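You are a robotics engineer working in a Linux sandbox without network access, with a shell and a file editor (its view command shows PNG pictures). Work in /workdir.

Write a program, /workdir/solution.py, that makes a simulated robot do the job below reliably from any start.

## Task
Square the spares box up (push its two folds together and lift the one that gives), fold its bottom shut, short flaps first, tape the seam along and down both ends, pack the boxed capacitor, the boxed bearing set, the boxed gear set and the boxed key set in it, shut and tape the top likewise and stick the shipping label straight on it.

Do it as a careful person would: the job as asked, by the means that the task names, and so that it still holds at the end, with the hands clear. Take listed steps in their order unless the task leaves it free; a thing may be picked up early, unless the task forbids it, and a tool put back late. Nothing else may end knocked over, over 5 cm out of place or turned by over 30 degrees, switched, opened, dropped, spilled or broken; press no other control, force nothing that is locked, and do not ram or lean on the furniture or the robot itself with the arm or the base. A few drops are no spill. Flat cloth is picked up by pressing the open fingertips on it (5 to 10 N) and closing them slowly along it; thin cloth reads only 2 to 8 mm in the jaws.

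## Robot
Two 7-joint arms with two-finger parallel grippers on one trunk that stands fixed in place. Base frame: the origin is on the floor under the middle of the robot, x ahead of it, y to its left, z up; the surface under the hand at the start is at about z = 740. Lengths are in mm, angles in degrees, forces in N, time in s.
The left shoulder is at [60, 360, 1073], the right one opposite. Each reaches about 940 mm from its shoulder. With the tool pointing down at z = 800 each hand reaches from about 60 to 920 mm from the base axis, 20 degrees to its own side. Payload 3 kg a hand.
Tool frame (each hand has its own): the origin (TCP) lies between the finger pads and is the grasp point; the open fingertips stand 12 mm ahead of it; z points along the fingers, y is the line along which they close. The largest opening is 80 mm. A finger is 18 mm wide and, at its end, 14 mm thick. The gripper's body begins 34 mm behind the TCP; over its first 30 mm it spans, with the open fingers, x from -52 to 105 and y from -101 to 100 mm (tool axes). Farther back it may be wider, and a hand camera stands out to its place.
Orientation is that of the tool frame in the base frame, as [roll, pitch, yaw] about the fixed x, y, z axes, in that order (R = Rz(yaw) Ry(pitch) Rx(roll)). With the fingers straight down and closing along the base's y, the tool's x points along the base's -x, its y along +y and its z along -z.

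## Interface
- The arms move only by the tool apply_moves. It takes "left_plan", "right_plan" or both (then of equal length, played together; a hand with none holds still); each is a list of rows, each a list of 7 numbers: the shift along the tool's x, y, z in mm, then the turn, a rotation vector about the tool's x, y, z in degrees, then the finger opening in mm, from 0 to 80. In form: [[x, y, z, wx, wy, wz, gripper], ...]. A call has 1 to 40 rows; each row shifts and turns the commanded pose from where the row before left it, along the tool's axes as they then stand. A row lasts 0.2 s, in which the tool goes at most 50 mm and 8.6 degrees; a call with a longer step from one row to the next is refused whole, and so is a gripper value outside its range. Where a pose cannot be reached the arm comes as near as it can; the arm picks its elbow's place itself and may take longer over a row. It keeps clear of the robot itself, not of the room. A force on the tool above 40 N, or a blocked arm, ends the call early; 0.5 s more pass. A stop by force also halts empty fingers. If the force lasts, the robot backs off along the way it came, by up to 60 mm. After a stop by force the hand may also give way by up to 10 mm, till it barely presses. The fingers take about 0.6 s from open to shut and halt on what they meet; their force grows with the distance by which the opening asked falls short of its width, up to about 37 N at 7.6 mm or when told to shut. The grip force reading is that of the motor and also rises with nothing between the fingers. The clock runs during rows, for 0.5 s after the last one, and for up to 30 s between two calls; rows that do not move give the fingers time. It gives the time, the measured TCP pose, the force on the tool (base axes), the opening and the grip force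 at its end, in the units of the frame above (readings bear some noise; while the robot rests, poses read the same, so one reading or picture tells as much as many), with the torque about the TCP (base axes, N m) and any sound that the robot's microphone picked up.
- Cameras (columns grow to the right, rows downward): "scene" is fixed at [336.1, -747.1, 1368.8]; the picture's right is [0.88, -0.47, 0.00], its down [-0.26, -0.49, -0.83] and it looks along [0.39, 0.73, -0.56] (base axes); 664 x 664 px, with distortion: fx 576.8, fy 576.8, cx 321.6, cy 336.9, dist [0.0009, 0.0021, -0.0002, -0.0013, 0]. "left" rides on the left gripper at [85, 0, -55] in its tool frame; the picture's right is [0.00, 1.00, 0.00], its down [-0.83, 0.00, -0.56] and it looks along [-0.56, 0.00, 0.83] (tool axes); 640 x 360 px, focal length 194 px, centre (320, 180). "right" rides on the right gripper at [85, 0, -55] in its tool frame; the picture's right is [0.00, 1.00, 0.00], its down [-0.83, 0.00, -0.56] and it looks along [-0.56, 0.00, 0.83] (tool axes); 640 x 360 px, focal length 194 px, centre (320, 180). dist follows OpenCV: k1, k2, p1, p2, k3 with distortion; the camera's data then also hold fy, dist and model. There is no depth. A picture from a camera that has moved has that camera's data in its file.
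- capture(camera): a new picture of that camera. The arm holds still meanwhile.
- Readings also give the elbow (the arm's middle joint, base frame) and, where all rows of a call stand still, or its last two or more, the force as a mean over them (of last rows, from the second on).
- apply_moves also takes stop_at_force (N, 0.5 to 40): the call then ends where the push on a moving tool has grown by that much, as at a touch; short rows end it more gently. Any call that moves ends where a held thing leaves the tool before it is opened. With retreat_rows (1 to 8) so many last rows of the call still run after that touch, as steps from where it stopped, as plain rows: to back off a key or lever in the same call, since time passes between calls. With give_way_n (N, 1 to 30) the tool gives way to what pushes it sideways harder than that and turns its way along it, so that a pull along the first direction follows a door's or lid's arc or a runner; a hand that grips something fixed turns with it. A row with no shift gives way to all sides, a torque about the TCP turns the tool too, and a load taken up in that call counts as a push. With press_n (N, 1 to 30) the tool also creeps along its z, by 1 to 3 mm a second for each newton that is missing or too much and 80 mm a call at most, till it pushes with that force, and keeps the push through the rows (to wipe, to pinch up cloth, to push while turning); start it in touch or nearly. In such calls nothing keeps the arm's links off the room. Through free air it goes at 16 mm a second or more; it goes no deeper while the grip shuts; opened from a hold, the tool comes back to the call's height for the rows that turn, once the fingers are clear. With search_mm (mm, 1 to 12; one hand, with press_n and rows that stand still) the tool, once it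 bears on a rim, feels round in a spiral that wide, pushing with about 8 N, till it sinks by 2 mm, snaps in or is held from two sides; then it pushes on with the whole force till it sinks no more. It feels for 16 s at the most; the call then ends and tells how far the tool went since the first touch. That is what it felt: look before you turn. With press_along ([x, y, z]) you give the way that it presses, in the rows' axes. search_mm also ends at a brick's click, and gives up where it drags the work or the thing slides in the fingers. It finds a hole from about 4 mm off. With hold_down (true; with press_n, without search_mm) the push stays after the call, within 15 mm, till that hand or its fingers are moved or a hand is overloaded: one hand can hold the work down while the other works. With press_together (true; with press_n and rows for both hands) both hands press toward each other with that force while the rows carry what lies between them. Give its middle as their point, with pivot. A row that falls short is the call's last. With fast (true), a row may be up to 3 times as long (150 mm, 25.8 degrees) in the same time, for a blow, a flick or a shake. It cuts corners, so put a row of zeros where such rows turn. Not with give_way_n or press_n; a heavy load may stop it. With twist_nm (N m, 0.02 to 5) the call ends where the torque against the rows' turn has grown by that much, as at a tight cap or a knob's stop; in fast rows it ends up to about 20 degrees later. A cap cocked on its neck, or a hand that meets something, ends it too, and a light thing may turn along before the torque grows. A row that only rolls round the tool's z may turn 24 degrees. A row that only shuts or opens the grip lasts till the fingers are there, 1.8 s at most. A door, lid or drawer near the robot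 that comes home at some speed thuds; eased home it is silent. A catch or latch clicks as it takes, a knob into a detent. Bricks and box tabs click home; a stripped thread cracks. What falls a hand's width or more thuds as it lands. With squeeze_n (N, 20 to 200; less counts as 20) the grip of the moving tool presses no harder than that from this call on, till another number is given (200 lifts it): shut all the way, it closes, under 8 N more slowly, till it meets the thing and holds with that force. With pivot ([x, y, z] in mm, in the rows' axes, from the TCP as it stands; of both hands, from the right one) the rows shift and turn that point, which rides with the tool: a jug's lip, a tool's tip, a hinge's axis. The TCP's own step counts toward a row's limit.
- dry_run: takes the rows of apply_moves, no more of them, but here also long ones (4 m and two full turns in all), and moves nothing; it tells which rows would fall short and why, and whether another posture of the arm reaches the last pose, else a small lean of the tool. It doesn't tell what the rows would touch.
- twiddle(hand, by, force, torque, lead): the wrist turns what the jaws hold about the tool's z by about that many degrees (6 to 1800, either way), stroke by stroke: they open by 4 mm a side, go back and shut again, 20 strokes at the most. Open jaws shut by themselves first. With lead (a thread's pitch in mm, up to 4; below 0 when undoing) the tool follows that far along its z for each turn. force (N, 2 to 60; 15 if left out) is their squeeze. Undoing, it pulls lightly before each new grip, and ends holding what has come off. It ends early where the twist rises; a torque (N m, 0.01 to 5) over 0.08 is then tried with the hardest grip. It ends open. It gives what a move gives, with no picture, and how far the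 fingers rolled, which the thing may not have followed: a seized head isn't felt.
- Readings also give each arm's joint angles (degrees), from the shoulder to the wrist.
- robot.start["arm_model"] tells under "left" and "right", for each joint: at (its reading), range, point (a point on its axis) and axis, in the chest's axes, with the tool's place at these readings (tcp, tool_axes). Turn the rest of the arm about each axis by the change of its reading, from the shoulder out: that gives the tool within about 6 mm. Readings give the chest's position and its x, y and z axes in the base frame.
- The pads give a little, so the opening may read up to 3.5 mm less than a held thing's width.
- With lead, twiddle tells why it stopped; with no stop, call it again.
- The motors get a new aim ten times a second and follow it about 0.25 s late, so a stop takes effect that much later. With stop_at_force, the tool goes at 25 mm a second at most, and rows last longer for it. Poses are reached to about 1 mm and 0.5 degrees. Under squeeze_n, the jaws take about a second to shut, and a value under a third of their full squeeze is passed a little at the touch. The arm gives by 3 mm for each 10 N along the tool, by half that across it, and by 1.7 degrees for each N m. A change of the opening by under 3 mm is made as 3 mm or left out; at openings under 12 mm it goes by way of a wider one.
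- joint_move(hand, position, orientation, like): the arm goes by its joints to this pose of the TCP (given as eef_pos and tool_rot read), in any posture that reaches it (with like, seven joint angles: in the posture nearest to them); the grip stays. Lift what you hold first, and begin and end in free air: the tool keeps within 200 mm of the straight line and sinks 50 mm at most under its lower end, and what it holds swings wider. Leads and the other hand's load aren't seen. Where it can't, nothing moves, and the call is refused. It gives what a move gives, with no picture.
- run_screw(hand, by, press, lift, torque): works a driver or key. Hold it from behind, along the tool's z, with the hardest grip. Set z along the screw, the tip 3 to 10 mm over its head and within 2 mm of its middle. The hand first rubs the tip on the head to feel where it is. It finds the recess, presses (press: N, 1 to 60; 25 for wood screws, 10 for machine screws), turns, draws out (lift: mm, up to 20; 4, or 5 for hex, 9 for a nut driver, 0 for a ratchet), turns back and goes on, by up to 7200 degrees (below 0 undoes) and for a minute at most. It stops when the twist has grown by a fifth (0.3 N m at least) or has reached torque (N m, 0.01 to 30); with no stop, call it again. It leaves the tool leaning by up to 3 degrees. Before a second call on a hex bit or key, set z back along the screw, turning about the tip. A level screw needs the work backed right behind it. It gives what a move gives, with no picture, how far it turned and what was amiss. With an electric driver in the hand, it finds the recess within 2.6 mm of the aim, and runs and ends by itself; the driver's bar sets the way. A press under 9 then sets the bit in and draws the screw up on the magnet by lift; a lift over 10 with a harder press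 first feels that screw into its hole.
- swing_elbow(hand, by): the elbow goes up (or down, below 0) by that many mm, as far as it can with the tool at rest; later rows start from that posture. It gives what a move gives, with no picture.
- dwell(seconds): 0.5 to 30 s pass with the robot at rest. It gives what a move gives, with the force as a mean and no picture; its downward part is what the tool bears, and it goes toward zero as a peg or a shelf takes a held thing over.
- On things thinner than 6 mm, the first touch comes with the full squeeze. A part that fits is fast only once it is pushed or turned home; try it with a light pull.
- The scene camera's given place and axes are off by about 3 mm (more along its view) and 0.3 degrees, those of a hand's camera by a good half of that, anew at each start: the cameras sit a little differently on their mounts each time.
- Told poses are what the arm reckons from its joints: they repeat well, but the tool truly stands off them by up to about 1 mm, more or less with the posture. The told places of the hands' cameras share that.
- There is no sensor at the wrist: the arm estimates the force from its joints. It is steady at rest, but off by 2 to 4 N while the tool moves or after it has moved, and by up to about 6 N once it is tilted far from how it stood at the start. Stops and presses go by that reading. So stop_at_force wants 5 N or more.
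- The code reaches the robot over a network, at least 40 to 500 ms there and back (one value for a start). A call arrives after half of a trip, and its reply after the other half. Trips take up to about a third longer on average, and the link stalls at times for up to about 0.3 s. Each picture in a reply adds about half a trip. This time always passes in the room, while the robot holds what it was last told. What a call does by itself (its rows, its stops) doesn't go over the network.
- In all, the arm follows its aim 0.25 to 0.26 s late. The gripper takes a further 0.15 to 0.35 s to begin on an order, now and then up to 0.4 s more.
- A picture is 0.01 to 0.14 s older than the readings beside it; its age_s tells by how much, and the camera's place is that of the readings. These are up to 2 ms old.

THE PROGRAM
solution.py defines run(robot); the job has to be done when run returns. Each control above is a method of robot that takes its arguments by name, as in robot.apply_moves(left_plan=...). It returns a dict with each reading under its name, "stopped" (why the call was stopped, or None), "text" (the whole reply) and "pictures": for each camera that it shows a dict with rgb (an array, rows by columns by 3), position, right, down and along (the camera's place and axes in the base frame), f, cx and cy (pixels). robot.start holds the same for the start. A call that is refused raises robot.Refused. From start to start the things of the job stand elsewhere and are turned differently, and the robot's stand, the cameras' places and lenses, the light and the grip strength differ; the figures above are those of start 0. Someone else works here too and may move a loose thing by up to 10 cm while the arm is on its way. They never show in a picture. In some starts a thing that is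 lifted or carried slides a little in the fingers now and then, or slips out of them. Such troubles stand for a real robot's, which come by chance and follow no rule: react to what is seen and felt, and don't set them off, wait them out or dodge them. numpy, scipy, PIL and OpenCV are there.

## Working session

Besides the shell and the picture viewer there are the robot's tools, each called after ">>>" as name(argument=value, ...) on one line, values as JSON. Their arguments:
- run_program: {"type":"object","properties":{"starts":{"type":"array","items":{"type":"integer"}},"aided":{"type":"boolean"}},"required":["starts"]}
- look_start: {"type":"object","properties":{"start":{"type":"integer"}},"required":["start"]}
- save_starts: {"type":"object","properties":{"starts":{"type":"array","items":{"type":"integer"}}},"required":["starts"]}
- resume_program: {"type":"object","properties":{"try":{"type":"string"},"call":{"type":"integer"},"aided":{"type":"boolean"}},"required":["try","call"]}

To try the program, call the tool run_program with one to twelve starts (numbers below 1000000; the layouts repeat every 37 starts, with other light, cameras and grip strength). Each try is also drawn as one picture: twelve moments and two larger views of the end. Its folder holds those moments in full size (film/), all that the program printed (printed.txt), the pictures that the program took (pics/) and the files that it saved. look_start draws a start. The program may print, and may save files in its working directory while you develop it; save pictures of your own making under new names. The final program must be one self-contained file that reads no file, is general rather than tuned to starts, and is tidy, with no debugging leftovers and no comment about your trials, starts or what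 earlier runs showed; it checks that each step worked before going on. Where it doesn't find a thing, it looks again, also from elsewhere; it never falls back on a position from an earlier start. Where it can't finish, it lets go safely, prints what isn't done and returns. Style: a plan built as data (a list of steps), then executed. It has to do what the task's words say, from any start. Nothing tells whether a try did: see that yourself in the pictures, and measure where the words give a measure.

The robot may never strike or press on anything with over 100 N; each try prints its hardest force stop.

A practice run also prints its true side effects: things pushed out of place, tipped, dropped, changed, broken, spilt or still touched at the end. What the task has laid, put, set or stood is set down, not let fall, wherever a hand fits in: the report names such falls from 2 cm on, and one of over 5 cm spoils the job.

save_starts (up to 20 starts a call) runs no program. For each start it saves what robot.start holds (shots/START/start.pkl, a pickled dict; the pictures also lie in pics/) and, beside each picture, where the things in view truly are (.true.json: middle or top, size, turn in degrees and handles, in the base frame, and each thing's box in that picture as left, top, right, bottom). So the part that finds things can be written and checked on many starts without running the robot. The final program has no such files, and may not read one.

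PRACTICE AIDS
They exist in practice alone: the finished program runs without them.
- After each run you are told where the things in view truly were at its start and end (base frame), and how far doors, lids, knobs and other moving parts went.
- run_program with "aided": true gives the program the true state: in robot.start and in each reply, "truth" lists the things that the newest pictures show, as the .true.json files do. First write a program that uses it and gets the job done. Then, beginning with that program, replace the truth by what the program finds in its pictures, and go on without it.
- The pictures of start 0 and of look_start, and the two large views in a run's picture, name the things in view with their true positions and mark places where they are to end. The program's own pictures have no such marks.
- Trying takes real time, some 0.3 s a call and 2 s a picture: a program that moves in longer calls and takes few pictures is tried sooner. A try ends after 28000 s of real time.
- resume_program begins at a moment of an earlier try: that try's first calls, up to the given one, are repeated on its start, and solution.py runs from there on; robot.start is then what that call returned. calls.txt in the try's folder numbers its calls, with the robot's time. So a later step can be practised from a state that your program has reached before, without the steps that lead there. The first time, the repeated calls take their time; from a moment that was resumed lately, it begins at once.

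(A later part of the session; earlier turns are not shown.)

```bash
cd /workdir && cat src/40_arms.py src/50_scene.py src/60_box.py
```

```text
# ---------------------------------------------------------------------------- moving
# A waypoint is (TCP position, tool axes, finger opening or None to keep it).

def angle_between(axes, other):
    return np.degrees(Rotation.from_matrix(axes.T @ other).magnitude())


class ArmModel:
    """Kinematics of one arm, to choose postures that leave room in every joint."""

    EASY, LEEWAY = np.array([10, 10, 5, 120, 0, 65, -45]), np.array([80, 60, 60, 80, 120, 100, 200])

    def __init__(self, start, hand):
        model, chest = start["arm_model"][hand], np.array(start["chest position"])
        self.zero, (self.low, self.high) = np.array(model["at"]), np.array(model["range"]).T
        self.points, self.axes = model["point"] + chest, unit(np.array(model["axis"]))
        self.tcp, self.tool = model["tcp"] + chest, np.array(model["tool_axes"]).T

    def forward(self, joints):
        """Tool position and axes, and their Jacobian."""
        turns = Rotation.from_rotvec(self.axes * (joints - self.zero)[:, None], degrees=True).as_matrix()
        rotation, shift, points, axes = np.eye(3), np.zeros(3), [], []
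        for point, axis, own in zip(self.points, self.axes, turns):
            points.append(rotation @ point + shift)
            axes.append(rotation @ axis)
            shift, rotation = shift + rotation @ (point - own @ point), rotation @ own
        tcp = rotation @ self.tcp + shift
        return tcp, rotation @ self.tool, np.hstack([np.cross(axes, tcp - points) / 300, axes]).T

    def solve(self, waypoint, joints):
        """Joint angles for a waypoint near the given ones, and by how much they miss it."""
        for count in range(40):
            tcp, axes, jacobian = self.forward(joints)
            miss = np.r_[(waypoint[0] - tcp) / 300, Rotation.from_matrix(waypoint[1] @ axes.T).as_rotvec()]
            inverse = jacobian.T @ np.linalg.inv(jacobian @ jacobian.T + 1e-4 * np.eye(6))
            relief = -0.3 * ((2 * joints - self.low - self.high) / (self.high - self.low)) ** 7 * (count < 32)
            change = inverse @ miss + relief - inverse @ jacobian @ relief
            size = np.abs(change).max()
            joints = np.clip(joints + np.degrees(change) * min(1, 0.3 / (size + 1e-9)), self.low, self.high)
            if size < 2e-4:
                break
        return joints, 300 * np.linalg.norm(miss)

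    def posture(self, waypoint):
        """The easiest joint angles for a waypoint, and how awkward they are."""
        found = []
        for roll in (20, -70, -160, 100):
            joints, miss = self.solve(waypoint, np.r_[self.EASY[:6], roll].astype(float))
            room = np.minimum(joints - self.low, self.high - joints).min()
            found.append((joints, 10 * miss + np.sum(((joints - self.EASY) / self.LEEWAY) ** 2) + max(0, 15 - room)))
        return min(found, key=lambda option: option[1])


class Arms:
    """Both arms: their readings, their cameras and moves through waypoints."""

    def __init__(self, robot):
        self.robot, self.reply = robot, robot.start
        self.models = {hand: ArmModel(robot.start, hand) for hand in HANDS}
        self.grey = {hand: hand_grey(robot.start["pictures"][hand]) for hand in HANDS}
        self.aim = {hand: (*self.pose(hand), 80.0) for hand in HANDS}

    def pose(self, hand):
        axes = Rotation.from_euler("xyz", self.reply[f"{hand}_tool_rot"], degrees=True).as_matrix()
        return np.array(self.reply[f"{hand}_eef_pos"], float), axes

    def force(self, hand):
        return np.array(self.reply[f"{hand}_ft_force"], float)

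    def width(self, hand):
        return self.reply[f"{hand}_width"]

    def joints(self, hand):
        return np.array(self.reply[f"{hand}_joint angles"], float)

    def heard(self, sound):
        return sound in str(self.reply.get("heard"))

    def look(self, hand):
        return View(self.robot.capture(camera=hand)["pictures"][hand], self.grey[hand], self.width(hand))

    def wait(self, seconds):
        self.reply = self.robot.dwell(seconds=seconds)

    def rows(self, paths, step, spin):
        """Rows that take the hands through paths of equal length, and the last waypoints."""
        now, rows = {hand: self.aim[hand] for hand in paths}, {hand: [] for hand in paths}
        for goals in zip(*paths.values()):
            count = max(int(max(np.linalg.norm(goal[0] - now[hand][0]) / step,
                                angle_between(now[hand][1], goal[1]) / spin) - 1e-6) + 1
                        for hand, goal in zip(paths, goals))
            for hand, goal in zip(paths, goals):
                position, axes, opening = now[hand]
                opening = opening if goal[2] is None else float(goal[2])
                twist = Rotation.from_matrix(axes.T @ goal[1]).as_rotvec(degrees=True) / count
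                for _ in range(count):
                    rows[hand].append([*(axes.T @ (goal[0] - position) / count).tolist(), *twist.tolist(), opening])
                    axes = axes @ Rotation.from_rotvec(twist, degrees=True).as_matrix()
                now[hand] = (goal[0], goal[1], opening)
        return rows, now

    def move(self, paths, step=45, spin=8, rest=0, **options):
        """Follow paths with at most step mm and spin degrees a row, then rest for some rows.

        With stop_at_force it tells whether something was touched; any other stop is trouble.
        """
        rows, ends = self.rows(paths, step, spin)
        for hand in rows:
            rows[hand] += [[0.0] * 6 + [ends[hand][2]]] * rest
        for first in range(0, len(rows[hand]), 40):
            plans = {f"{hand}_plan": rows[hand][first:first + 40] for hand in rows}
            try:
                self.reply = self.robot.apply_moves(**plans, **options)
                stop = self.reply["stopped"] or ("out of reach" if "out of reach" in self.reply["text"] else None)
            except self.robot.Refused as refusal:
                stop = f"refused: {refusal}"
            if stop:
                self.aim.update({hand: (*self.pose(hand), ends[hand][2]) for hand in paths})
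                if "stop_at_force" in options and "force" in stop:
                    return True
                raise Trouble(f"the {' and the '.join(paths)} hand stopped ({stop})")
        self.aim.update(ends)
        return False

    def go(self, hand, *waypoints, **options):
        return self.move({hand: waypoints}, **options)

    def both(self, path, **options):
        """Move each hand through the waypoints that a function gives for it."""
        return self.move({hand: path(hand) for hand in HANDS}, **options)

    def grip(self, hands, opening, **options):
        self.move({hand: [shifted(self.aim[hand], opening=opening)] for hand in hands}, rest=2, **options)

    def over(self, hand, waypoint, height=CLEAR):
        """A waypoint, lifted to a height and drawn in toward the shoulder if it would be out of reach there."""
        position, axes, opening = raised(waypoint, height)
        wrist = position - 210 * axes[:, 2] - (*SHOULDER[hand], 1073)
        excess = np.linalg.norm(wrist[:2]) - 85 - np.sqrt(690 ** 2 - wrist[2] ** 2)
        return position - max(0, excess) * unit(wrist * (1, 1, 0)), axes, opening

    def rise(self, hands=HANDS):
        low = [hand for hand in hands if self.aim[hand][0][2] < TABLE + CLEAR - 1]
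        if low:
            self.move({hand: [self.over(hand, self.aim[hand])] for hand in low})

    def swing(self, hand, waypoint, like):
        position, axes, _ = waypoint
        try:
            self.reply = self.robot.joint_move(
                hand=hand, position=position.tolist(), like=self.models[hand].solve(waypoint, like)[0].tolist(),
                orientation=Rotation.from_matrix(axes).as_euler("xyz", degrees=True).tolist())
        except self.robot.Refused as refusal:
            raise Refusal(f"the {hand} arm cannot swing round ({refusal})") from None
        arrived = not self.reply["stopped"]
        self.aim[hand] = (*((position, axes) if arrived else self.pose(hand)), self.aim[hand][2])
        if not arrived:
            raise Trouble(f"the {hand} arm stopped ({self.reply['stopped']})")

    def travel(self, goals):
        """Take hands up, over everything on the table and down to their goals."""
        for hand, goal in goals.items():
            joints, _ = self.models[hand].posture(goal)
            if np.abs(joints - self.joints(hand)).max() > 110 or angle_between(self.aim[hand][1], goal[1]) > 120:
                self.rise(goals)
                try:
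                    self.swing(hand, self.over(hand, shifted(goal, SIDE[hand] * 70 * Y - 40 * X)), joints)
                except Refusal:
                    self.move({name: [(PARK[name], *self.aim[name][1:])] for name in goals})
                    self.swing(hand, (PARK[hand], *goal[1:]), joints)
        self.move({hand: [self.over(hand, self.aim[hand]), self.over(hand, goal), goal] for hand, goal in goals.items()})
        self.aim.update({hand: (self.pose(hand)[0], *self.aim[hand][1:]) for hand in goals})

    def travel_both(self, goal):
        self.travel({hand: goal(hand) for hand in HANDS})


def set_down(arms, hand, grip, opening):
    """Lower a held thing to where the hand took it, let go of it and lift the hand clear."""
    arms.go(hand, shifted(grip, 22 * Z), step=20)
    arms.go(hand, shifted(grip, -3 * Z), step=3, stop_at_force=8)
    arms.grip([hand], opening, squeeze_n=200)
    arms.go(hand, shifted(grip, 70 * Z), step=25)


# ---------------------------------------------------------------------------- the workbench

@dataclass(frozen=True)
class Thing:
    """Something on the table: how it looks, and where and with which hands to search for it."""
    name: str
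    shape: list
    looks: object
    hands: tuple
    region: Frame
    reach: tuple
    swing: float
    footprint: tuple
    least: float


FLAT = Thing("flat box", FLAT_BOX, View.card, HANDS, Frame(630, -80, 0), (200, 300), 90, (370, 255), 0.5)
TRAY = Thing("picking board", BOARD, View.card, ("left",), Frame(670, 290, 0), (220, 220), 90, BOARD_SIZE[:2], 0.4)
GUN = Thing("tape gun", GUN_RED, View.red, ("right",), Frame(630, -450, 0), (200, 200), 60, (307, 130), 0.45)
FEEDER = Thing("label", LABEL, View.paper, HANDS, Frame(840, -290, 0), (170, 210), 50, (150, 125), 0.6)


@dataclass(frozen=True)
class Carton:
    """How a boxed part lies: its length, width and height so, and the height of what it lies on."""
    size: tuple
    foot: float

    @property
    def shape(self):
        return cuboid(*self.size[:2], self.foot, self.foot + self.size[2])


class Bench:
    """What is known about the table and the things on it."""

    def __init__(self, robot):
        self.arms = Arms(robot)
        self.edge = None
        self.places = {}
        self.box, self.stance, self.form = None, LYING, Form(0)
        self.views = []
        self.gun_home = None
        self.label_taken = False

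    @property
    def mid(self):
        return self.stance.mid(self.form)

    def views_from(self, x, y, height):
        """Pictures from both hands, with their cameras toward the robot."""
        self.arms.travel_both(lambda hand: (np.array([x, y + SIDE[hand] * 240, TABLE + height]), tool(-Z, -X), 80))
        return {hand: self.arms.look(hand) for hand in HANDS}

    def views_of(self, frame, height, hands=HANDS):
        """Pictures of a place from its left and from its right."""
        self.arms.travel({hand: (frame.at(up=height) + SIDE[hand] * 125 * Y - 25 * X, tool(-Z, SIDE[hand] * Y), 80)
                          for hand in hands})
        self.views = [self.arms.look(hand) for hand in hands]
        return self.views

    def search(self, things):
        """Find things from high up, from one place after the other until all are seen."""
        for x, y in ((470, -50), (600, -130), (600, 100), (400, 0)):
            views = self.views_from(x, y, 410)
            self.edge = self.edge or np.mean([table_edge(view) for view in views.values()])
            for thing in list(things):
                evidence = [(views[hand], thing.looks(views[hand])) for hand in thing.hands]
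                frame, quality = fit(evidence, thing.shape, thing.region, thing.reach, thing.swing, 12)
                if quality > thing.least:
                    self.places[thing.name] = frame
                    things = [other for other in things if other is not thing]
            if not things:
                return
        raise Trouble("not found: " + ", ".join(thing.name for thing in things))

    def see(self, thing, hand, stance):
        """Look closely at a thing; stance gives the waypoint to look from for a place of the thing."""
        for _ in range(4):
            guess = self.places[thing.name]
            self.arms.travel({hand: stance(guess)})
            view = self.arms.look(hand)
            evidence = [(view, thing.looks(view))]
            frame, quality = fit(evidence, thing.shape, guess, (120, 120), 45, 8)
            if quality < thing.least:
                self.search([thing])
                continue
            self.places[thing.name] = frame = refine(evidence, lambda: thing.shape, frame, spacing=5)[0]
            if frame.distance(guess) < 20 and abs(frame.yaw - guess.yaw) < 12:
                return frame
        raise Trouble(f"the {thing.name} is not to be seen")

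    def see_flat_box(self):
        """Look at the flat box; u comes to point from the fold that lies on the table to the other."""
        for _ in range(3):
            guess = self.places[FLAT.name]
            views = self.views_of(guess, CLEAR)
            evidence = [(view, view.card()) for view in views]
            box, quality = fit(evidence, FLAT_BOX, guess, (130, 130), 90, 14)
            if quality < FLAT.least:
                self.search([FLAT])
                continue
            box = refine(evidence, lambda: FLAT_BOX, box)[0]
            self.places[FLAT.name] = self.box = box.moved(by=180 * (slot_side(views, box) < 0))
            if box.distance(guess) < 50:
                return self.box
        raise Trouble("the flat box is not to be seen")

    def see_box(self, hands=HANDS, **angles):
        """Look at the opened box. The keywords give the angles to try for what has changed in its form."""
        forms = [replace(self.form, **dict(zip(angles, values))) for values in product(*angles.values())]
        for _ in range(3):
            guess = self.box
            evidence = [(view, view.card()) for view in self.views_of(guess, 370, hands)]
            for reach, swing, coarse in ((24, 9, 6), (130, 90, 14)):
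                box, form, quality = max((match(evidence, self.stance, form, guess, reach, swing, coarse) for form in forms),
                                         key=lambda found: found[2])
                if quality > 0.55:
                    break
            else:
                break
            self.box, self.form = box, form
            if box.distance(guess) < 50:
                return form
        raise Trouble("the box is not where, or not as, it should be")

    def watch_box(self, hand):
        """See with one hand whether the box is still where it was, and park that hand."""
        box, form = self.box, self.form
        self.see_box([hand])
        self.form = form
        if self.box.distance(box) < 9 and abs(self.box.yaw - box.yaw) < 4:
            self.box = box
        self.arms.travel({hand: parked(hand)})

    def roomiest(self, size, yaws, near, hands=HANDS, reach=760, keep_free=()):
        """The place for an oblong, turned through some yaws, that is clear of things and in reach of some hands."""
        obstacles = np.vstack([self.places[thing.name].place(border(*thing.footprint))
                               for thing in (TRAY, GUN, FEEDER)] + list(keep_free))[:, :2]
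        spots = np.stack(np.meshgrid(near + np.arange(-40, 90, 10), np.arange(-300, 150, 10)), axis=-1).reshape(-1, 2)
        room = np.full(len(spots), 45.0)
        for yaw in yaws:
            local = (obstacles - spots[:, None]) @ turn(Z, yaw)[:2, :2]
            room = np.minimum(room, (np.abs(local) - np.array(size) / 2).max(axis=2).min(axis=1))
        far = np.max([np.linalg.norm(spots - SHOULDER[hand], axis=1) for hand in hands], axis=0)
        cost = 0.1 * np.abs(spots[:, 0] - near) + 0.05 * far + 0.5 * np.maximum(far - reach, 0) - room
        return Frame(*spots[cost.argmin()], yaws[-1])

    def spot(self, yaw):
        """Where the standing box has room for the work on it, at a yaw."""
        x = max(self.edge + 18 + (HALF_LONG * abs(cos(yaw)) + HALF_WIDE * abs(sin(yaw))), 520 + 30 * abs(cos(yaw)))
        near = max(self.edge + 125, 550)
        if self.stance == UPRIGHT and yaw == 0:
            peeling = self.places[FEEDER.name].place(border(180, 145, -140, 42))
            return Frame(x, self.roomiest((250, 190), [-45, 0], near, keep_free=[peeling]).y, yaw)
        return Frame(x, self.roomiest((290, 370), [0], near).y, yaw)

    def packing_spot(self):
        return self.roomiest((227, 170), [-60, 0, PACKING_YAW], max(self.edge + 130, 540), ["left"], 640)


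def survey(bench):
    bench.search([FLAT, TRAY, GUN, FEEDER])


def is_surveyed(bench):
    return all(thing.name in bench.places for thing in (FLAT, TRAY, GUN, FEEDER))


# ---------------------------------------------------------------------------- squaring the box up

def drag_flat_box(arms, box, goal):
    """Press the flat box with both hands, slide it to a place and turn it there."""
    line = Frame(box.x, box.y, -90 - (goal.yaw - box.yaw) / 2)
    there = Frame(goal.x, goal.y, line.yaw)

    def press(frame, hand, height):
        return tips_at(frame.at(-SIDE[hand] * 105, 0, height), -Z, -SIDE[hand] * frame.u, 40)

    arms.travel_both(lambda hand: press(line, hand, 90))
    arms.both(lambda hand: [press(line, hand, 20)], step=25)
    arms.both(lambda hand: [press(line, hand, 6)], step=4, rest=1)
    path = [there.moved(by=angle) for angle in steps(0, goal.yaw - box.yaw, 6)]
    arms.both(lambda hand: [press(frame, hand, 6) for frame in path], step=14)
    arms.both(lambda hand: [press(path[-1], hand, 30)], step=15)


def place_flat_box(bench):
    """Bring the flat box to lie across the table, bottom flaps toward the robot, with room at its folds."""
    for _ in range(7):
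        box = bench.see_flat_box().facing(-90, 360)
        yaw = box.yaw + np.clip(-90 - box.yaw, -80, 80)
        goal = bench.roomiest((410, 255), steps(box.yaw, yaw, 10), max(bench.edge + 140, 560))
        if abs(box.yaw + 90) < 6 and box.distance(goal) < 22:
            return
        drag_flat_box(bench.arms, box, goal)
        bench.places[FLAT.name] = goal
    raise Trouble("the flat box does not follow the hands")


def fold_pushers(box, corner, roll, push):
    """Waypoints of two shut hands that hold the box by its outer folds at a corner angle.

    At roll 0 the box rests on its short wall, at 1 the folds are level, at 2 it rests on its long wall.
    """
    long, short = 2 * HALF_LONG, 2 * HALF_WIDE
    level = np.degrees(np.arctan2(long * sin(corner), short + long * cos(corner)))
    tilt = np.interp(roll, [0, 1, 2], [0, level, corner])
    foot = box.at(HALF_LONG - HALF_WIDE, 0, CARD + 1 + 2 * min(roll, 2 - roll))
    folds = {"left": foot + long * (Z * sin(corner - tilt) - box.u * cos(corner - tilt)),
             "right": foot + short * (Z * sin(tilt) + box.u * cos(tilt))}
    inward = unit(folds["right"] - folds["left"]) * (push - 1.4 * CARD * min(1.41, 1 / cos(corner / 2)) * sin(corner / 2))
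    leans = {"left": np.clip((corner - 60) * 0.5, 0, 36), "right": np.clip((corner - 90) * 0.3, 0, 10)}
    waypoints = {}
    for hand in HANDS:
        outward = -SIDE[hand] * box.u
        camera, _, fingers = tool(leaning(outward, leans[hand]), outward).T
        waypoints[hand] = tips_at(folds[hand] + SIDE[hand] * inward + 3 * fingers + 9 * camera, fingers, camera, 0)
    return waypoints


def open_box(bench):
    """Push the folds together, lift the one that gives and bend the creases past square."""
    arms = bench.arms
    place_flat_box(bench)
    box = bench.box

    def follow(states, **options):
        arms.both(lambda hand: [fold_pushers(box, *state)[hand] for state in states], **options)

    apart = fold_pushers(box, 0, 0, -11)
    arms.travel_both(lambda hand: shifted(apart[hand], 90 * Z, 0))
    arms.both(lambda hand: [shifted(apart[hand], 18 * Z)], step=25)
    if arms.both(lambda hand: [apart[hand]], step=4, stop_at_force=12):
        raise Trouble("a hand met something beside the flat box")
    follow([(0, 0, 7)], step=3, rest=2)
    follow([(corner, 0, 8) for corner in range(2, 17, 2)], step=6, rest=2)
    follow([(corner, ramp(corner, 16, 46), 8 - 5 * ramp(corner, 16, 50)) for corner in range(18, 131, 4)], step=12)
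    arms.wait(6)
    follow([(corner, 2 - ramp(corner, 40, 90), 3) for corner in range(126, 39, -4)], step=15)
    arms.both(lambda hand: [shifted(arms.aim[hand], -SIDE[hand] * 40 * box.u)], step=10)
    bench.box = box.moved(-25)


def is_open(bench):
    bench.stance, bench.form = LYING, Form()
    return bench.see_box(corner=(30, 55)).corner > 30


def pinch(box, hand, mid, opening=None, lift=0.0, corner=90.0, along=85.0, lean=0.0, spread=0.0):
    """The waypoint at which a hand holds a long flap of the standing box near its upper corner."""
    side, slant = SIDE[hand], HALF_WIDE + CARD / 2
    hinge = box.at(side * (slant * cos(corner) - along), side * slant * sin(corner), mid + LONG_HINGE)
    bend = turn(box.u, -side * spread)
    axes = bend @ tool(leaning(-side * box.u, lean), -side * box.u)
    return hinge + bend @ Z * (FLAP - 6 + lift), axes, opening


def check_pinch(arms, hands):
    for hand in hands:
        if not 1.2 < arms.width(hand) < 6:
            raise Trouble(f"the {hand} hand does not hold its flap")


def stand_box(bench):
    """Take the lying box by its upper long flap and stand it on its top flaps."""
    arms, box, corner = bench.arms, bench.box, bench.form.corner
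    goal, lying, standing = bench.spot(-90), LYING.mid(bench.form), BOTTOM_UP.mid(bench.form)

    def hold(share, lift=0.0, opening=None):
        frame = box.toward(goal, share)
        position, axes, _ = pinch(frame, "left", 0, lift=lift, corner=corner, along=92)
        tip = turn(frame.u, 90 * (1 - share))
        height = np.interp(share, [0, 0.2, 0.8, 1], [lying, 165, 165, standing + 8])
        return frame.at(up=height) + tip @ (position - frame.at()), turn(frame.u, -14 * (1 - share)) @ tip @ axes, opening

    arms.travel({"left": shifted(hold(0, 45), 70 * Z, 45), "right": (PARK["right"], tool(-Z, -Y), 80)})
    arms.go("left", hold(0, 45), step=25)
    if arms.go("left", hold(0), step=5, stop_at_force=10):
        raise Trouble("the hand met the flap instead of taking it")
    arms.grip(["left"], 0)
    check_pinch(arms, ["left"])
    arms.go("left", *[hold(share) for share in steps(0.1, 1, 0.1)], step=20, spin=5, rest=2)
    check_pinch(arms, ["left"])
    arms.go("left", shifted(hold(1), -8 * Z), step=3, rest=1)
    arms.grip(["left"], 40)
    bench.box = goal


def is_standing(bench):
    bench.stance, bench.form = BOTTOM_UP, Form()
    return bench.see_box(corner=(55, 75)).corner > 40


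def take_flaps(bench, **stance):
    """Pinch both long flaps of the standing box."""
    arms, spread = bench.arms, {"left": -bench.form.left, "right": -bench.form.right}

    def hold(hand, opening=None, lift=0.0):
        return pinch(bench.box, hand, bench.mid, opening, lift, bench.form.corner, spread=max(0, spread[hand]), **stance)

    arms.travel_both(lambda hand: hold(hand, 50, 45))
    if arms.both(lambda hand: [hold(hand)], step=5, stop_at_force=10):
        raise Trouble("a hand met a flap instead of taking it")
    arms.grip(HANDS, 0)
    check_pinch(arms, HANDS)


def release_flaps(arms):
    arms.grip(HANDS, 44)
    arms.both(lambda hand: [shifted(arms.aim[hand], -45 * arms.aim[hand][1][:, 2])], step=25)


def square_box(bench):
    """Bend the standing box past square by its long flaps, so that it stays square."""
    arms, stance = bench.arms, {"along": 92, "lean": 15}
    start, goal, corner = bench.box, bench.spot(-90), bench.form.corner
    farthest = 132 if corner < 90 else 75

    def hold(box, corner, hand):
        return pinch(box, hand, bench.mid, corner=corner, **stance)

    take_flaps(bench, **stance)
    arms.both(lambda hand: [hold(start.toward(goal, share), corner + (farthest - corner) * share, hand)
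                            for share in steps(0, 1, 0.08)], step=10, rest=10)
    arms.both(lambda hand: [hold(goal, angle, hand) for angle in steps(farthest, 90, 6)], step=10, rest=2)
    release_flaps(arms)
    bench.box = goal


def is_square(bench):
    return abs(bench.see_box(corner=(70, 90)).corner - 90) < 3


def slide_box(bench, goal):
    """Take the standing box by its long flaps, set these upright and slide the box to a place."""
    arms = bench.arms
    bench.box = start = bench.box.facing(-45)
    take_flaps(bench)
    arms.both(lambda hand: [pinch(start, hand, bench.mid, corner=bench.form.corner)], step=7, spin=5)
    arms.both(lambda hand: [pinch(start.toward(goal, share), hand, bench.mid) for share in steps(0, 1, 0.06)],
              step=15, rest=1)
    bench.box = goal
    return goal


def turn_box(bench, yaw):
    slide_box(bench, bench.spot(yaw))
    release_flaps(bench.arms)


def is_turned(bench, yaw):
    bench.see_box(right=(0, -20), left=(0, -20))
    return abs(wrap(bench.box.yaw - yaw, 180)) < 8 and bench.box.distance(bench.spot(yaw)) < 25


def turn_over(bench):
    """Clamp the box between both hands, by its long walls, and roll it end over end."""
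    arms, box = bench.arms, bench.box.facing(0)
    grip_height, height = 97.0, bench.mid + LID + 1

    def clamp(hand, angle, gap, lift):
        inward, camera, lean = -SIDE[hand] * box.v, turn(box.v, angle) @ -Z, 11 * cos(angle)
        up = (HALF_LONG + CARD) * sin(angle) + max(grip_height * cos(angle), (grip_height - height) * cos(angle))
        tips = box.at(up=up + lift) - inward * (HALF_WIDE + CARD + 7 * abs(sin(lean)) + gap)
        return tips_at(tips, inward * cos(lean) + camera * sin(lean), camera, 80)

    arms.travel_both(lambda hand: clamp(hand, 0, 45, 120))
    if arms.both(lambda hand: [clamp(hand, 0, 20, 30), clamp(hand, 0, 10, 0)], step=25):
        raise Trouble("a hand met something beside the box")
    arms.both(lambda hand: [clamp(hand, 0, -4, 0)], step=4, rest=2)
    arms.both(lambda hand: [clamp(hand, angle, -4, 12) for angle in range(0, 181, 6)], step=15)
    arms.both(lambda hand: [clamp(hand, 180, -4, -2)], step=3, rest=2)
    arms.both(lambda hand: [clamp(hand, 180, 20, 0), clamp(hand, 180, 60, 200)], step=25)


def is_upright(bench):
    bench.stance, bench.form = UPRIGHT, Form()
    bench.see_box()
    return True
```

```bash
cd /workdir && cat src/70_flaps.py src/80_pack.py src/85_label.py src/90_plan.py
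```

```text
# ---------------------------------------------------------------------------- folding and taping

def arc(start, end, radius, clearance):
    """Places (inward, up) from a hinge for a fingertip that folds its flap through some angles."""
    return [(radius * sin(angle) - clearance * cos(angle), radius * cos(angle) + clearance * sin(angle))
            for angle in steps(start, end, 10)]


def fold_short_flaps(bench):
    """Fold both short flaps at once, well past level, so that they spring back less."""
    arms, box = bench.arms, bench.box.facing(-90)

    def tip(hand, inward, up):
        outward = -SIDE[hand] * box.u
        point = box.at(up=bench.mid + SHORT_HINGE + up) + outward * (HALF_LONG - inward)
        return tips_at(point, leaning(outward, 48), -box.v, 0)

    arms.travel_both(lambda hand: tip(hand, -60, 110))
    arms.both(lambda hand: [tip(hand, -36, 45)], step=25)
    arms.both(lambda hand: [tip(hand, *place) for place in arc(-15, 116, 42, 10)], step=10, rest=2)
    arms.wait(15)
    arms.both(lambda hand: [tip(hand, 20, 40), tip(hand, -10, 110)], step=25)


def are_short_flaps_in(bench):
    return bench.see_box(short=(0, 65)).short > 22


def long_flap_tip(bench, hand, inward, up, lean=55, opening=50):
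    """The waypoint of a hand at a place (inward, up) from the hinge of the long flap on its side."""
    outward = SIDE[hand] * bench.box.v
    point = bench.box.at(up=bench.mid + LONG_HINGE + up) + outward * (HALF_WIDE - inward)
    return tips_at(point, leaning(outward, lean), outward, opening)


def fold_right_flap(bench):
    """Hold both short flaps down with the open left hand and fold the first long flap over them."""
    arms, left, right = bench.arms, *(partial(long_flap_tip, bench, hand) for hand in HANDS)
    arms.travel({"left": left(27, 110, 0, 80), "right": right(-70, 130)})
    arms.move({"left": [left(27, 40, 0, 80)], "right": [right(-50, 58)]}, step=25)
    arms.go("left", left(27, -10, 0, 80), step=8)
    arms.go("left", left(27, -27, 0, 80), step=4)
    arms.go("right", *[right(*place) for place in arc(-25, 85, 58, 9)], step=6, rest=2)
    arms.go("left", left(27, 110, 0, 80), step=25)
    arms.go("right", right(10, 50), right(-30, 130), step=25)


def is_right_flap_in(bench):
    return bench.see_box(short=(85,), right=(5, 45)).right > 30


def fold_left_flap(bench):
    """Hold the box by pressing the first long flap shut, and fold the second one."""
    arms, left, right = bench.arms, *(partial(long_flap_tip, bench, hand) for hand in HANDS)
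    arms.travel({"left": left(-70, 130), "right": right(35, 110, 0)})
    arms.move({"left": [left(-50, 58)], "right": [right(35, 45, 0)]}, step=25)
    arms.go("right", right(35, 12, 0), step=8)
    arms.go("right", right(35, -3, 0), step=3, rest=2)
    arms.go("left", *[left(*place) for place in arc(-25, 85, 58, 9)], left(50, 8), step=6, rest=10)
    arms.move({"left": [left(10, 50), left(-30, 130)], "right": [right(20, 60, 0), right(-30, 130, 0)]}, step=25)


def is_left_flap_in(bench):
    return bench.see_box(short=(85,), right=(50,), left=(5, 50)).left > 30


def gun_grip(gun, lift=0.0, opening=None):
    return gun.at(*GUN_GRIP, GUN_GRIP_HEIGHT + lift), tool(-Z, -gun.u), opening


def holds_gun(arms):
    return abs(arms.width("right") - GUN_HANDLE_WIDTH) < 5


def take_gun(bench):
    arms = bench.arms
    gun = bench.see(GUN, "right", lambda gun: shifted(gun_grip(gun, 130), 25 * gun.u, 80))
    arms.go("right", gun_grip(gun, 55, 56), step=25)
    if arms.go("right", gun_grip(gun), step=5, stop_at_force=10):
        raise Trouble("the hand met the tape gun instead of taking it")
    arms.grip(["right"], 0, squeeze_n=200)
    if not holds_gun(arms):
        raise Trouble("the hand missed the tape gun")
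    bench.gun_home = bench.gun_home or gun
    arms.go("right", gun_grip(gun, 150), step=15)


def put_gun_back(bench):
    arms, home = bench.arms, bench.gun_home
    arms.go("right", gun_grip(home, 150), spin=6, step=35)
    set_down(arms, "right", gun_grip(home), 56)
    bench.places[GUN.name], bench.gun_home = home, None


def return_gun(bench):
    """Fetch the tape gun if it has slipped from the hand on its way."""
    if bench.gun_home:
        take_gun(bench)
        put_gun_back(bench)


def is_gun_back(bench):
    return bench.gun_home is None


class Strip:
    """One strip of tape: up the far end, along the seam and down the near end of the box.

    The right hand leads the gun's roller a little into the card, and the arm's give makes the pressure.
    The left hand holds the long flaps shut.
    """

    END, TOP = HALF_LONG + CARD + ROLLER, LONG_HINGE + CARD + ROLLER
    STEEP, SHALLOW = 100, 36
    LEVER = np.array([GUN_GRIP[0] - GUN_ROLLER[0], GUN_ROLLER[1] - GUN_GRIP[1], 0.0])

    def __init__(self, bench):
        self.arms, self.box, self.mid = bench.arms, bench.box.facing(0), bench.mid
        self.aside = self.box.at(60, -300, CLEAR), tool(self.box.v, -self.box.u), None
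        self.lead = np.zeros(3)
        self.unloaded = None

    def roller(self, along, up, pitch):
        axes = tool(self.box.v, Z * sin(pitch) - self.box.u * cos(pitch))
        return self.box.at(along, 0, self.mid + up) + self.lead - axes @ self.LEVER, axes, None

    def roll(self, *places, **options):
        self.arms.go("right", *[self.roller(*place) for place in places], **options)

    def hover(self, *places):
        """Move free of the card, and note what the arm feels there."""
        self.roll(*places, step=6, rest=2)
        self.unloaded = self.arms.force("right")

    def lay(self, places, normal, push, give):
        """Roll through places, leading the roller so deep that it pushes with a force (give is in mm per N)."""
        felt = 0.0
        for place in places:
            for _ in range(2 if felt > push / 2 else 7):
                self.roll(place, step=6, rest=3)
                felt = (self.arms.force("right") - self.unloaded) @ normal
                self.lead -= normal * np.clip((push - felt) * give, -4, 4)
                if felt > 0.78 * push:
                    break
            if felt < 1.5 or abs(self.lead @ normal) > 28:
                raise Trouble("the roller does not bear on the box")

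    def astride(self, up, across=0.0):
        return tips_at(self.box.at(-60, across, self.mid + LID + up), leaning(-self.box.u, 10), -self.box.u, 60)

    def beside(self, up, along=20.0, across=57.0):
        return tips_at(self.box.at(along, across, self.mid + LID + up), leaning(self.box.v, 33), self.box.v, 70)

    def shut_flaps(self):
        self.arms.travel({"left": self.astride(110)})
        self.arms.go("left", self.astride(14), step=15)
        self.arms.go("left", self.astride(-3), step=3)

    def far_end(self):
        self.arms.go("right", self.aside, self.roller(165, 130, self.STEEP), self.roller(148, 20, self.STEEP), spin=6, step=30)
        self.hover((self.END + 10, 0, self.STEEP))
        self.lay([(self.END, up, self.STEEP) for up in steps(0, 46, 12)], self.box.u, 5.3, 1.0)
        self.hover((self.END + 4, 56, self.STEEP), (self.END + 4, self.TOP + 7, self.STEEP),
                   (HALF_LONG + 3, self.TOP + 7, self.STEEP))

    def seam(self):
        def places(*alongs):
            return [(along, self.TOP, np.interp(along, [-95, 60], [self.SHALLOW, self.STEEP])) for along in alongs]

        self.lay(places(HALF_LONG + 3, 90, 65), Z, 8, 0.35)
        self.arms.go("left", self.astride(30), self.astride(40, 120), self.beside(40, 0, 100), self.beside(15), step=25)
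        self.arms.go("left", self.beside(-3), step=4, rest=2)
        self.lead = Z * self.lead[2]
        self.lay(places(*steps(45, -106, 20)), Z, 7, 0.4)

    def near_end(self):
        self.roll((-106, self.TOP + 8, self.SHALLOW), (-self.END - 12, self.TOP + 8, self.SHALLOW), step=6)
        self.lead += 4 * Z
        self.hover((-self.END - 12, 45, self.SHALLOW))
        self.lay([(-self.END, up, self.SHALLOW) for up in steps(45, -6, 14)], -self.box.u, 5.3, 1.0)

    def cut(self):
        """Draw the gun away and tip it, so that the tape parts on its blade."""
        self.roll((-self.END - 20, -6, self.SHALLOW), step=5)
        self.lead *= 0
        self.roll((-150, 20, 45), (-155, 70, 48), step=20)

    def withdraw(self):
        arms = self.arms
        position, axes, _ = arms.aim["right"]
        low = self.mid + 140 - self.box.local(position + axes @ self.LEVER)[2]
        arms.go("right", shifted(arms.aim["right"], max(0, low) * Z), step=25)
        arms.go("left", shifted(arms.aim["left"], 45 * Z), self.beside(120, 0, 200), step=30)
        arms.go("right", self.aside, spin=6, step=35)


def tape_seam(bench):
    strip = Strip(bench)
    take_gun(bench)
    try:
        for stage in (strip.shut_flaps, strip.far_end, strip.seam, strip.near_end, strip.cut):
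            stage()
    finally:
        strip.withdraw()
        if holds_gun(bench.arms):
            put_gun_back(bench)


def is_taped(bench):
    """Tape shows on both sides of the seam, all along it and well down both ends."""
    arms, lid = bench.arms, bench.mid + LID
    bench.see_box(short=(90,), right=(55, 90), left=(55, 90))
    box = bench.box.facing(0)
    arms.travel_both(lambda hand: (box.at(-SIDE[hand] * 150, SIDE[hand] * 15, lid + 115), tool(-Z, -SIDE[hand] * box.u), 80))
    for hand in HANDS:
        view, end = arms.look(hand), -SIDE[hand] * (HALF_LONG + CARD)
        line = [(along, lid) for along in steps(0, 0.95 * end, 10)] + [(end, lid - down) for down in steps(10, 40, 5)]
        warmth = view.read(view.warmth, box.place([
            [(along, across, up) for across in (-10, 10, -48, 48)] for along, up in line]))
        if not np.nanmin(warmth[:, :2].mean(axis=1)) > np.nanmedian(warmth[:, 2:]) + 0.22:
            return False
    return True


# ---------------------------------------------------------------------------- packing

def open_wide(bench):
    """Slide the box near the parts and bend its long flaps outward, out of the hand's way."""
    arms = bench.arms
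    goal = slide_box(bench, bench.packing_spot())
    for first, last, rest in ((0, 62, 12), (62, 38, 1)):
        arms.both(lambda hand: [pinch(goal, hand, bench.mid, spread=angle) for angle in steps(first, last, 5)],
                  step=7, rest=rest)
    release_flaps(arms)


def is_wide_open(bench):
    form = bench.see_box(right=(-35, 0), left=(-35, 0))
    return max(form.right, form.left) < -27


def part_grip(bench, carton, place):
    """The waypoint that holds a carton by its upper edges near one end, leaning as far as the reach demands."""
    arms, (length, _, height) = bench.arms, carton.size
    inward = unit(np.r_[SHOULDER["left"], TABLE] - place.at())
    options = []
    for camera, lean in product((place.u, -place.u), (0, 7, 14, 21)):
        axes = turn(np.cross(Z, inward), lean) @ tool(leaning(-camera, 5), camera)
        grip = tips_at(place.at(up=carton.foot + height - 10) + camera * (length / 2 - 10), axes[:, 2], axes[:, 0])
        options.append((arms.models["left"].posture(grip)[1] + lean / 3 + angle_between(arms.aim["left"][1], axes) / 30, grip))
    return min(options, key=lambda option: option[0])[1]


def holds_part(arms, carton):
    return abs(arms.width("left") - carton.size[1] + 1) < 4


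def take_part(bench, part):
    """Returns the carton, and the waypoint at which it was taken."""
    arms = bench.arms
    arms.travel({"right": parked("right")})
    carton, place = bench.see_part(part, lambda carton, place: shifted(part_grip(bench, carton, place), 120 * Z, 80))
    grip = part_grip(bench, carton, place)
    arms.go("left", shifted(grip, 35 * Z, min(80, carton.size[1] + 24)), step=25)
    if arms.go("left", grip, step=5, stop_at_force=8):
        raise Trouble(f"the hand met the {part.name} instead of taking it")
    arms.grip(["left"], 0, squeeze_n=20)
    if not holds_part(arms, carton):
        raise Trouble(f"the hand missed the {part.name}")
    arms.go("left", shifted(grip, 60 * Z), step=15)
    return carton, grip


def lower_part(bench, part, carton):
    """Go down the middle of the box, tip the hand toward the part's quarter and set the part down there."""
    arms, box = bench.arms, bench.box.facing(PACKING_YAW)
    camera = -part.across * box.v

    def slot(up, tipped=0.0, across=8.0):
        axes = turn(box.v, -part.along * 14 * tipped) @ tool(leaning(-camera, 5), camera)
        return box.at(part.along * 17 * tipped, part.across * across, up), axes, None

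    way_in = [slot(225), slot(120), slot(105, 0.5), slot(90, 1), slot(75, 1, 13)]
    arms.travel({"left": way_in[0]})
    if not holds_part(arms, carton):
        raise Trouble(f"the {part.name} has left the hand")
    if arms.go("left", *way_in[1:], step=5, spin=2, stop_at_force=9):
        raise Trouble("the hand met the box on its way in")
    arms.go("left", slot(62, 1, 16), slot(51, 1, 16), step=2, stop_at_force=5)
    arms.grip(["left"], carton.size[1] + 9, squeeze_n=200)
    arms.go("left", *way_in[:0:-1], step=6)
    arms.go("left", way_in[0], step=20)


def pack(bench, part):
    arms = bench.arms
    carton, grip = take_part(bench, part)
    try:
        bench.watch_box("right")
        lower_part(bench, part, carton)
    except Trouble:
        if holds_part(arms, carton):
            arms.travel({"left": shifted(grip, 40 * Z)})
            set_down(arms, "left", grip, carton.size[1] + 20)
        raise


def is_packed(bench, part):
    bench.see_box()
    for view in bench.views:
        for blob in blobs(view, view.tinted(part.colour), 30, 100):
            along, across, _ = np.abs(bench.box.local(blob))
            if along < HALF_LONG and across < HALF_WIDE + 10:
                return True
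    return False


# ---------------------------------------------------------------------------- labelling

def label_grip(frame, along, across, up, pitch, opening=None):
    """The waypoint of the right hand, pointing along a frame and down, with its jaws one above the other."""
    return frame.at(along, across, up), tool(frame.u * cos(pitch) - Z * sin(pitch), frame.v), opening


def holds_label(bench):
    return bench.label_taken and bench.arms.aim["right"][2] == 0 and bench.arms.width("right") < 2


def take_label(bench):
    """Pinch the end of the label that juts from the feeder, and peel it off upward."""
    arms = bench.arms
    arms.travel({"left": parked("left")})
    label = bench.see(FEEDER, "right", lambda label: (label.at(-60, 40, 215), tool(-Z, label.v), 80))

    def grip(back, up, opening=None):
        return label_grip(label, 9 - LABEL_LONG / 2 - back, 0, LABEL_HEIGHT + up, 34, opening)

    arms.go("right", grip(40, 130, 30), grip(28, 50), step=25)
    if arms.go("right", grip(26, 18), grip(0, 0), step=5, stop_at_force=8):
        raise Trouble("the hand met something at the feeder")
    arms.go("right", grip(0, 0, 20), grip(0, 3, 14), grip(0, 8, 8), grip(0, 14, 0), grip(0, 17), step=3, rest=4)
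    arms.go("right", grip(0, 70), step=5)
    arms.go("right", grip(30, 150), step=12)
    bench.label_taken = True


def lay_label(bench):
    """Let the label's free end down on the lid, hold it there and draw the fingers off the other end."""
    arms, box, lid = bench.arms, bench.box.facing(0), bench.mid + LID + 2

    def right(along, up, pitch, opening=None):
        return label_grip(box, along, LABEL_ACROSS, lid + up, pitch, opening)

    def left(along, up, across=LABEL_ACROSS + 10):
        return tips_at(box.at(along, across, lid + up), leaning(unit(box.u + 3.3 * box.v), 31), box.v, 0)

    arms.travel({"left": left(45, 110, 110)})
    arms.go("right", raised(right(-7, 0, 42), lid + 150), right(-7, 105, 42), step=25)
    arms.go("right", right(-7, 88, 42), right(-9, 78, 42), right(-22, 65, 42), right(-32, 50, 45), right(-38, 35, 48), step=3)
    arms.go("left", left(48, 60, 60), left(43, 20), step=20)
    arms.go("left", left(43, -5), step=3, rest=1)
    arms.grip(["right"], 12)
    arms.go("right", right(-47, 42, 48), right(-64, 56, 48), step=2)
    arms.go("right", right(-110, 110, 48), step=15)
    arms.travel({"right": parked("right")})
    for along in (0, -43):
        arms.go("left", shifted(arms.aim["left"], 20 * Z), left(along, 15), step=15)
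        arms.go("left", left(along, -5), step=4, rest=1)
    arms.go("left", shifted(arms.aim["left"], 40 * Z), step=10)


def stick_label(bench):
    if not holds_label(bench):
        take_label(bench)
    bench.watch_box("left")
    lay_label(bench)


def is_labelled(bench):
    """The label lies wholly on the lid, and straight."""
    bench.see_box()
    box, shape = bench.box.facing(0), [rectangle(LABEL_LONG, LABEL_WIDE, bench.mid + LID)]
    evidence = [(view, view.paper()) for view in bench.views]
    label, quality = fit(evidence, shape, box, (70, 70), 45)
    label = refine(evidence, lambda: shape, label)[0]
    along, across, _ = np.abs(box.local(label.place(shape[0]))).max(axis=0)
    return quality > 0.5 and abs(label.yaw - box.yaw) < 8 and along < HALF_LONG + 6 and across < HALF_WIDE + 6


# ---------------------------------------------------------------------------- the job

@dataclass(frozen=True)
class Step:
    """Something to do, and the look that tells whether it has been done."""
    name: str
    action: object
    check: object
    arguments: tuple = ()
    tries: int = 3


def shutting(end):
    return [
        Step(f"fold the short {end} flaps", fold_short_flaps, are_short_flaps_in),
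        Step("turn the box lengthwise", turn_box, is_turned, (0,)),
        Step(f"fold the first long {end} flap", fold_right_flap, is_right_flap_in),
        Step(f"fold the second long {end} flap", fold_left_flap, is_left_flap_in),
        Step(f"tape the {end}", tape_seam, is_taped),
        Step("put the tape gun back", return_gun, is_gun_back),
    ]


PLAN = [
    Step("find the things", survey, is_surveyed),
    Step("push the box open", open_box, is_open),
    Step("stand it bottom up", stand_box, is_standing),
    Step("square it", square_box, is_square),
    *shutting("bottom"),
    Step("turn it over", turn_over, is_upright),
    Step("open it wide", open_wide, is_wide_open),
    *[Step(f"pack the {part.name}", pack, is_packed, (part,), 4) for part in PARTS],
    Step("turn the box crosswise", turn_box, is_turned, (-90,)),
    *shutting("top"),
    Step("stick the label on", stick_label, is_labelled),
]


def let_go(bench):
    bench.arms.grip(HANDS, 60)
    bench.arms.rise()


def attempt(bench, step):
    for _ in range(step.tries):
        try:
            step.action(bench, *step.arguments)
        except Trouble as trouble:
            print(f"{step.name}: {trouble}")
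            let_go(bench)
        try:
            if step.check(bench, *step.arguments):
                return True
        except Trouble as trouble:
            print(f"{step.name}: {trouble}")
    return False


def run(robot):
    bench = Bench(robot)
    for index, step in enumerate(PLAN):
        if not attempt(bench, step):
            print("Not done:", "; ".join(left.name for left in PLAN[index:]))
            return
    print("The box is packed, taped and labelled.")
```

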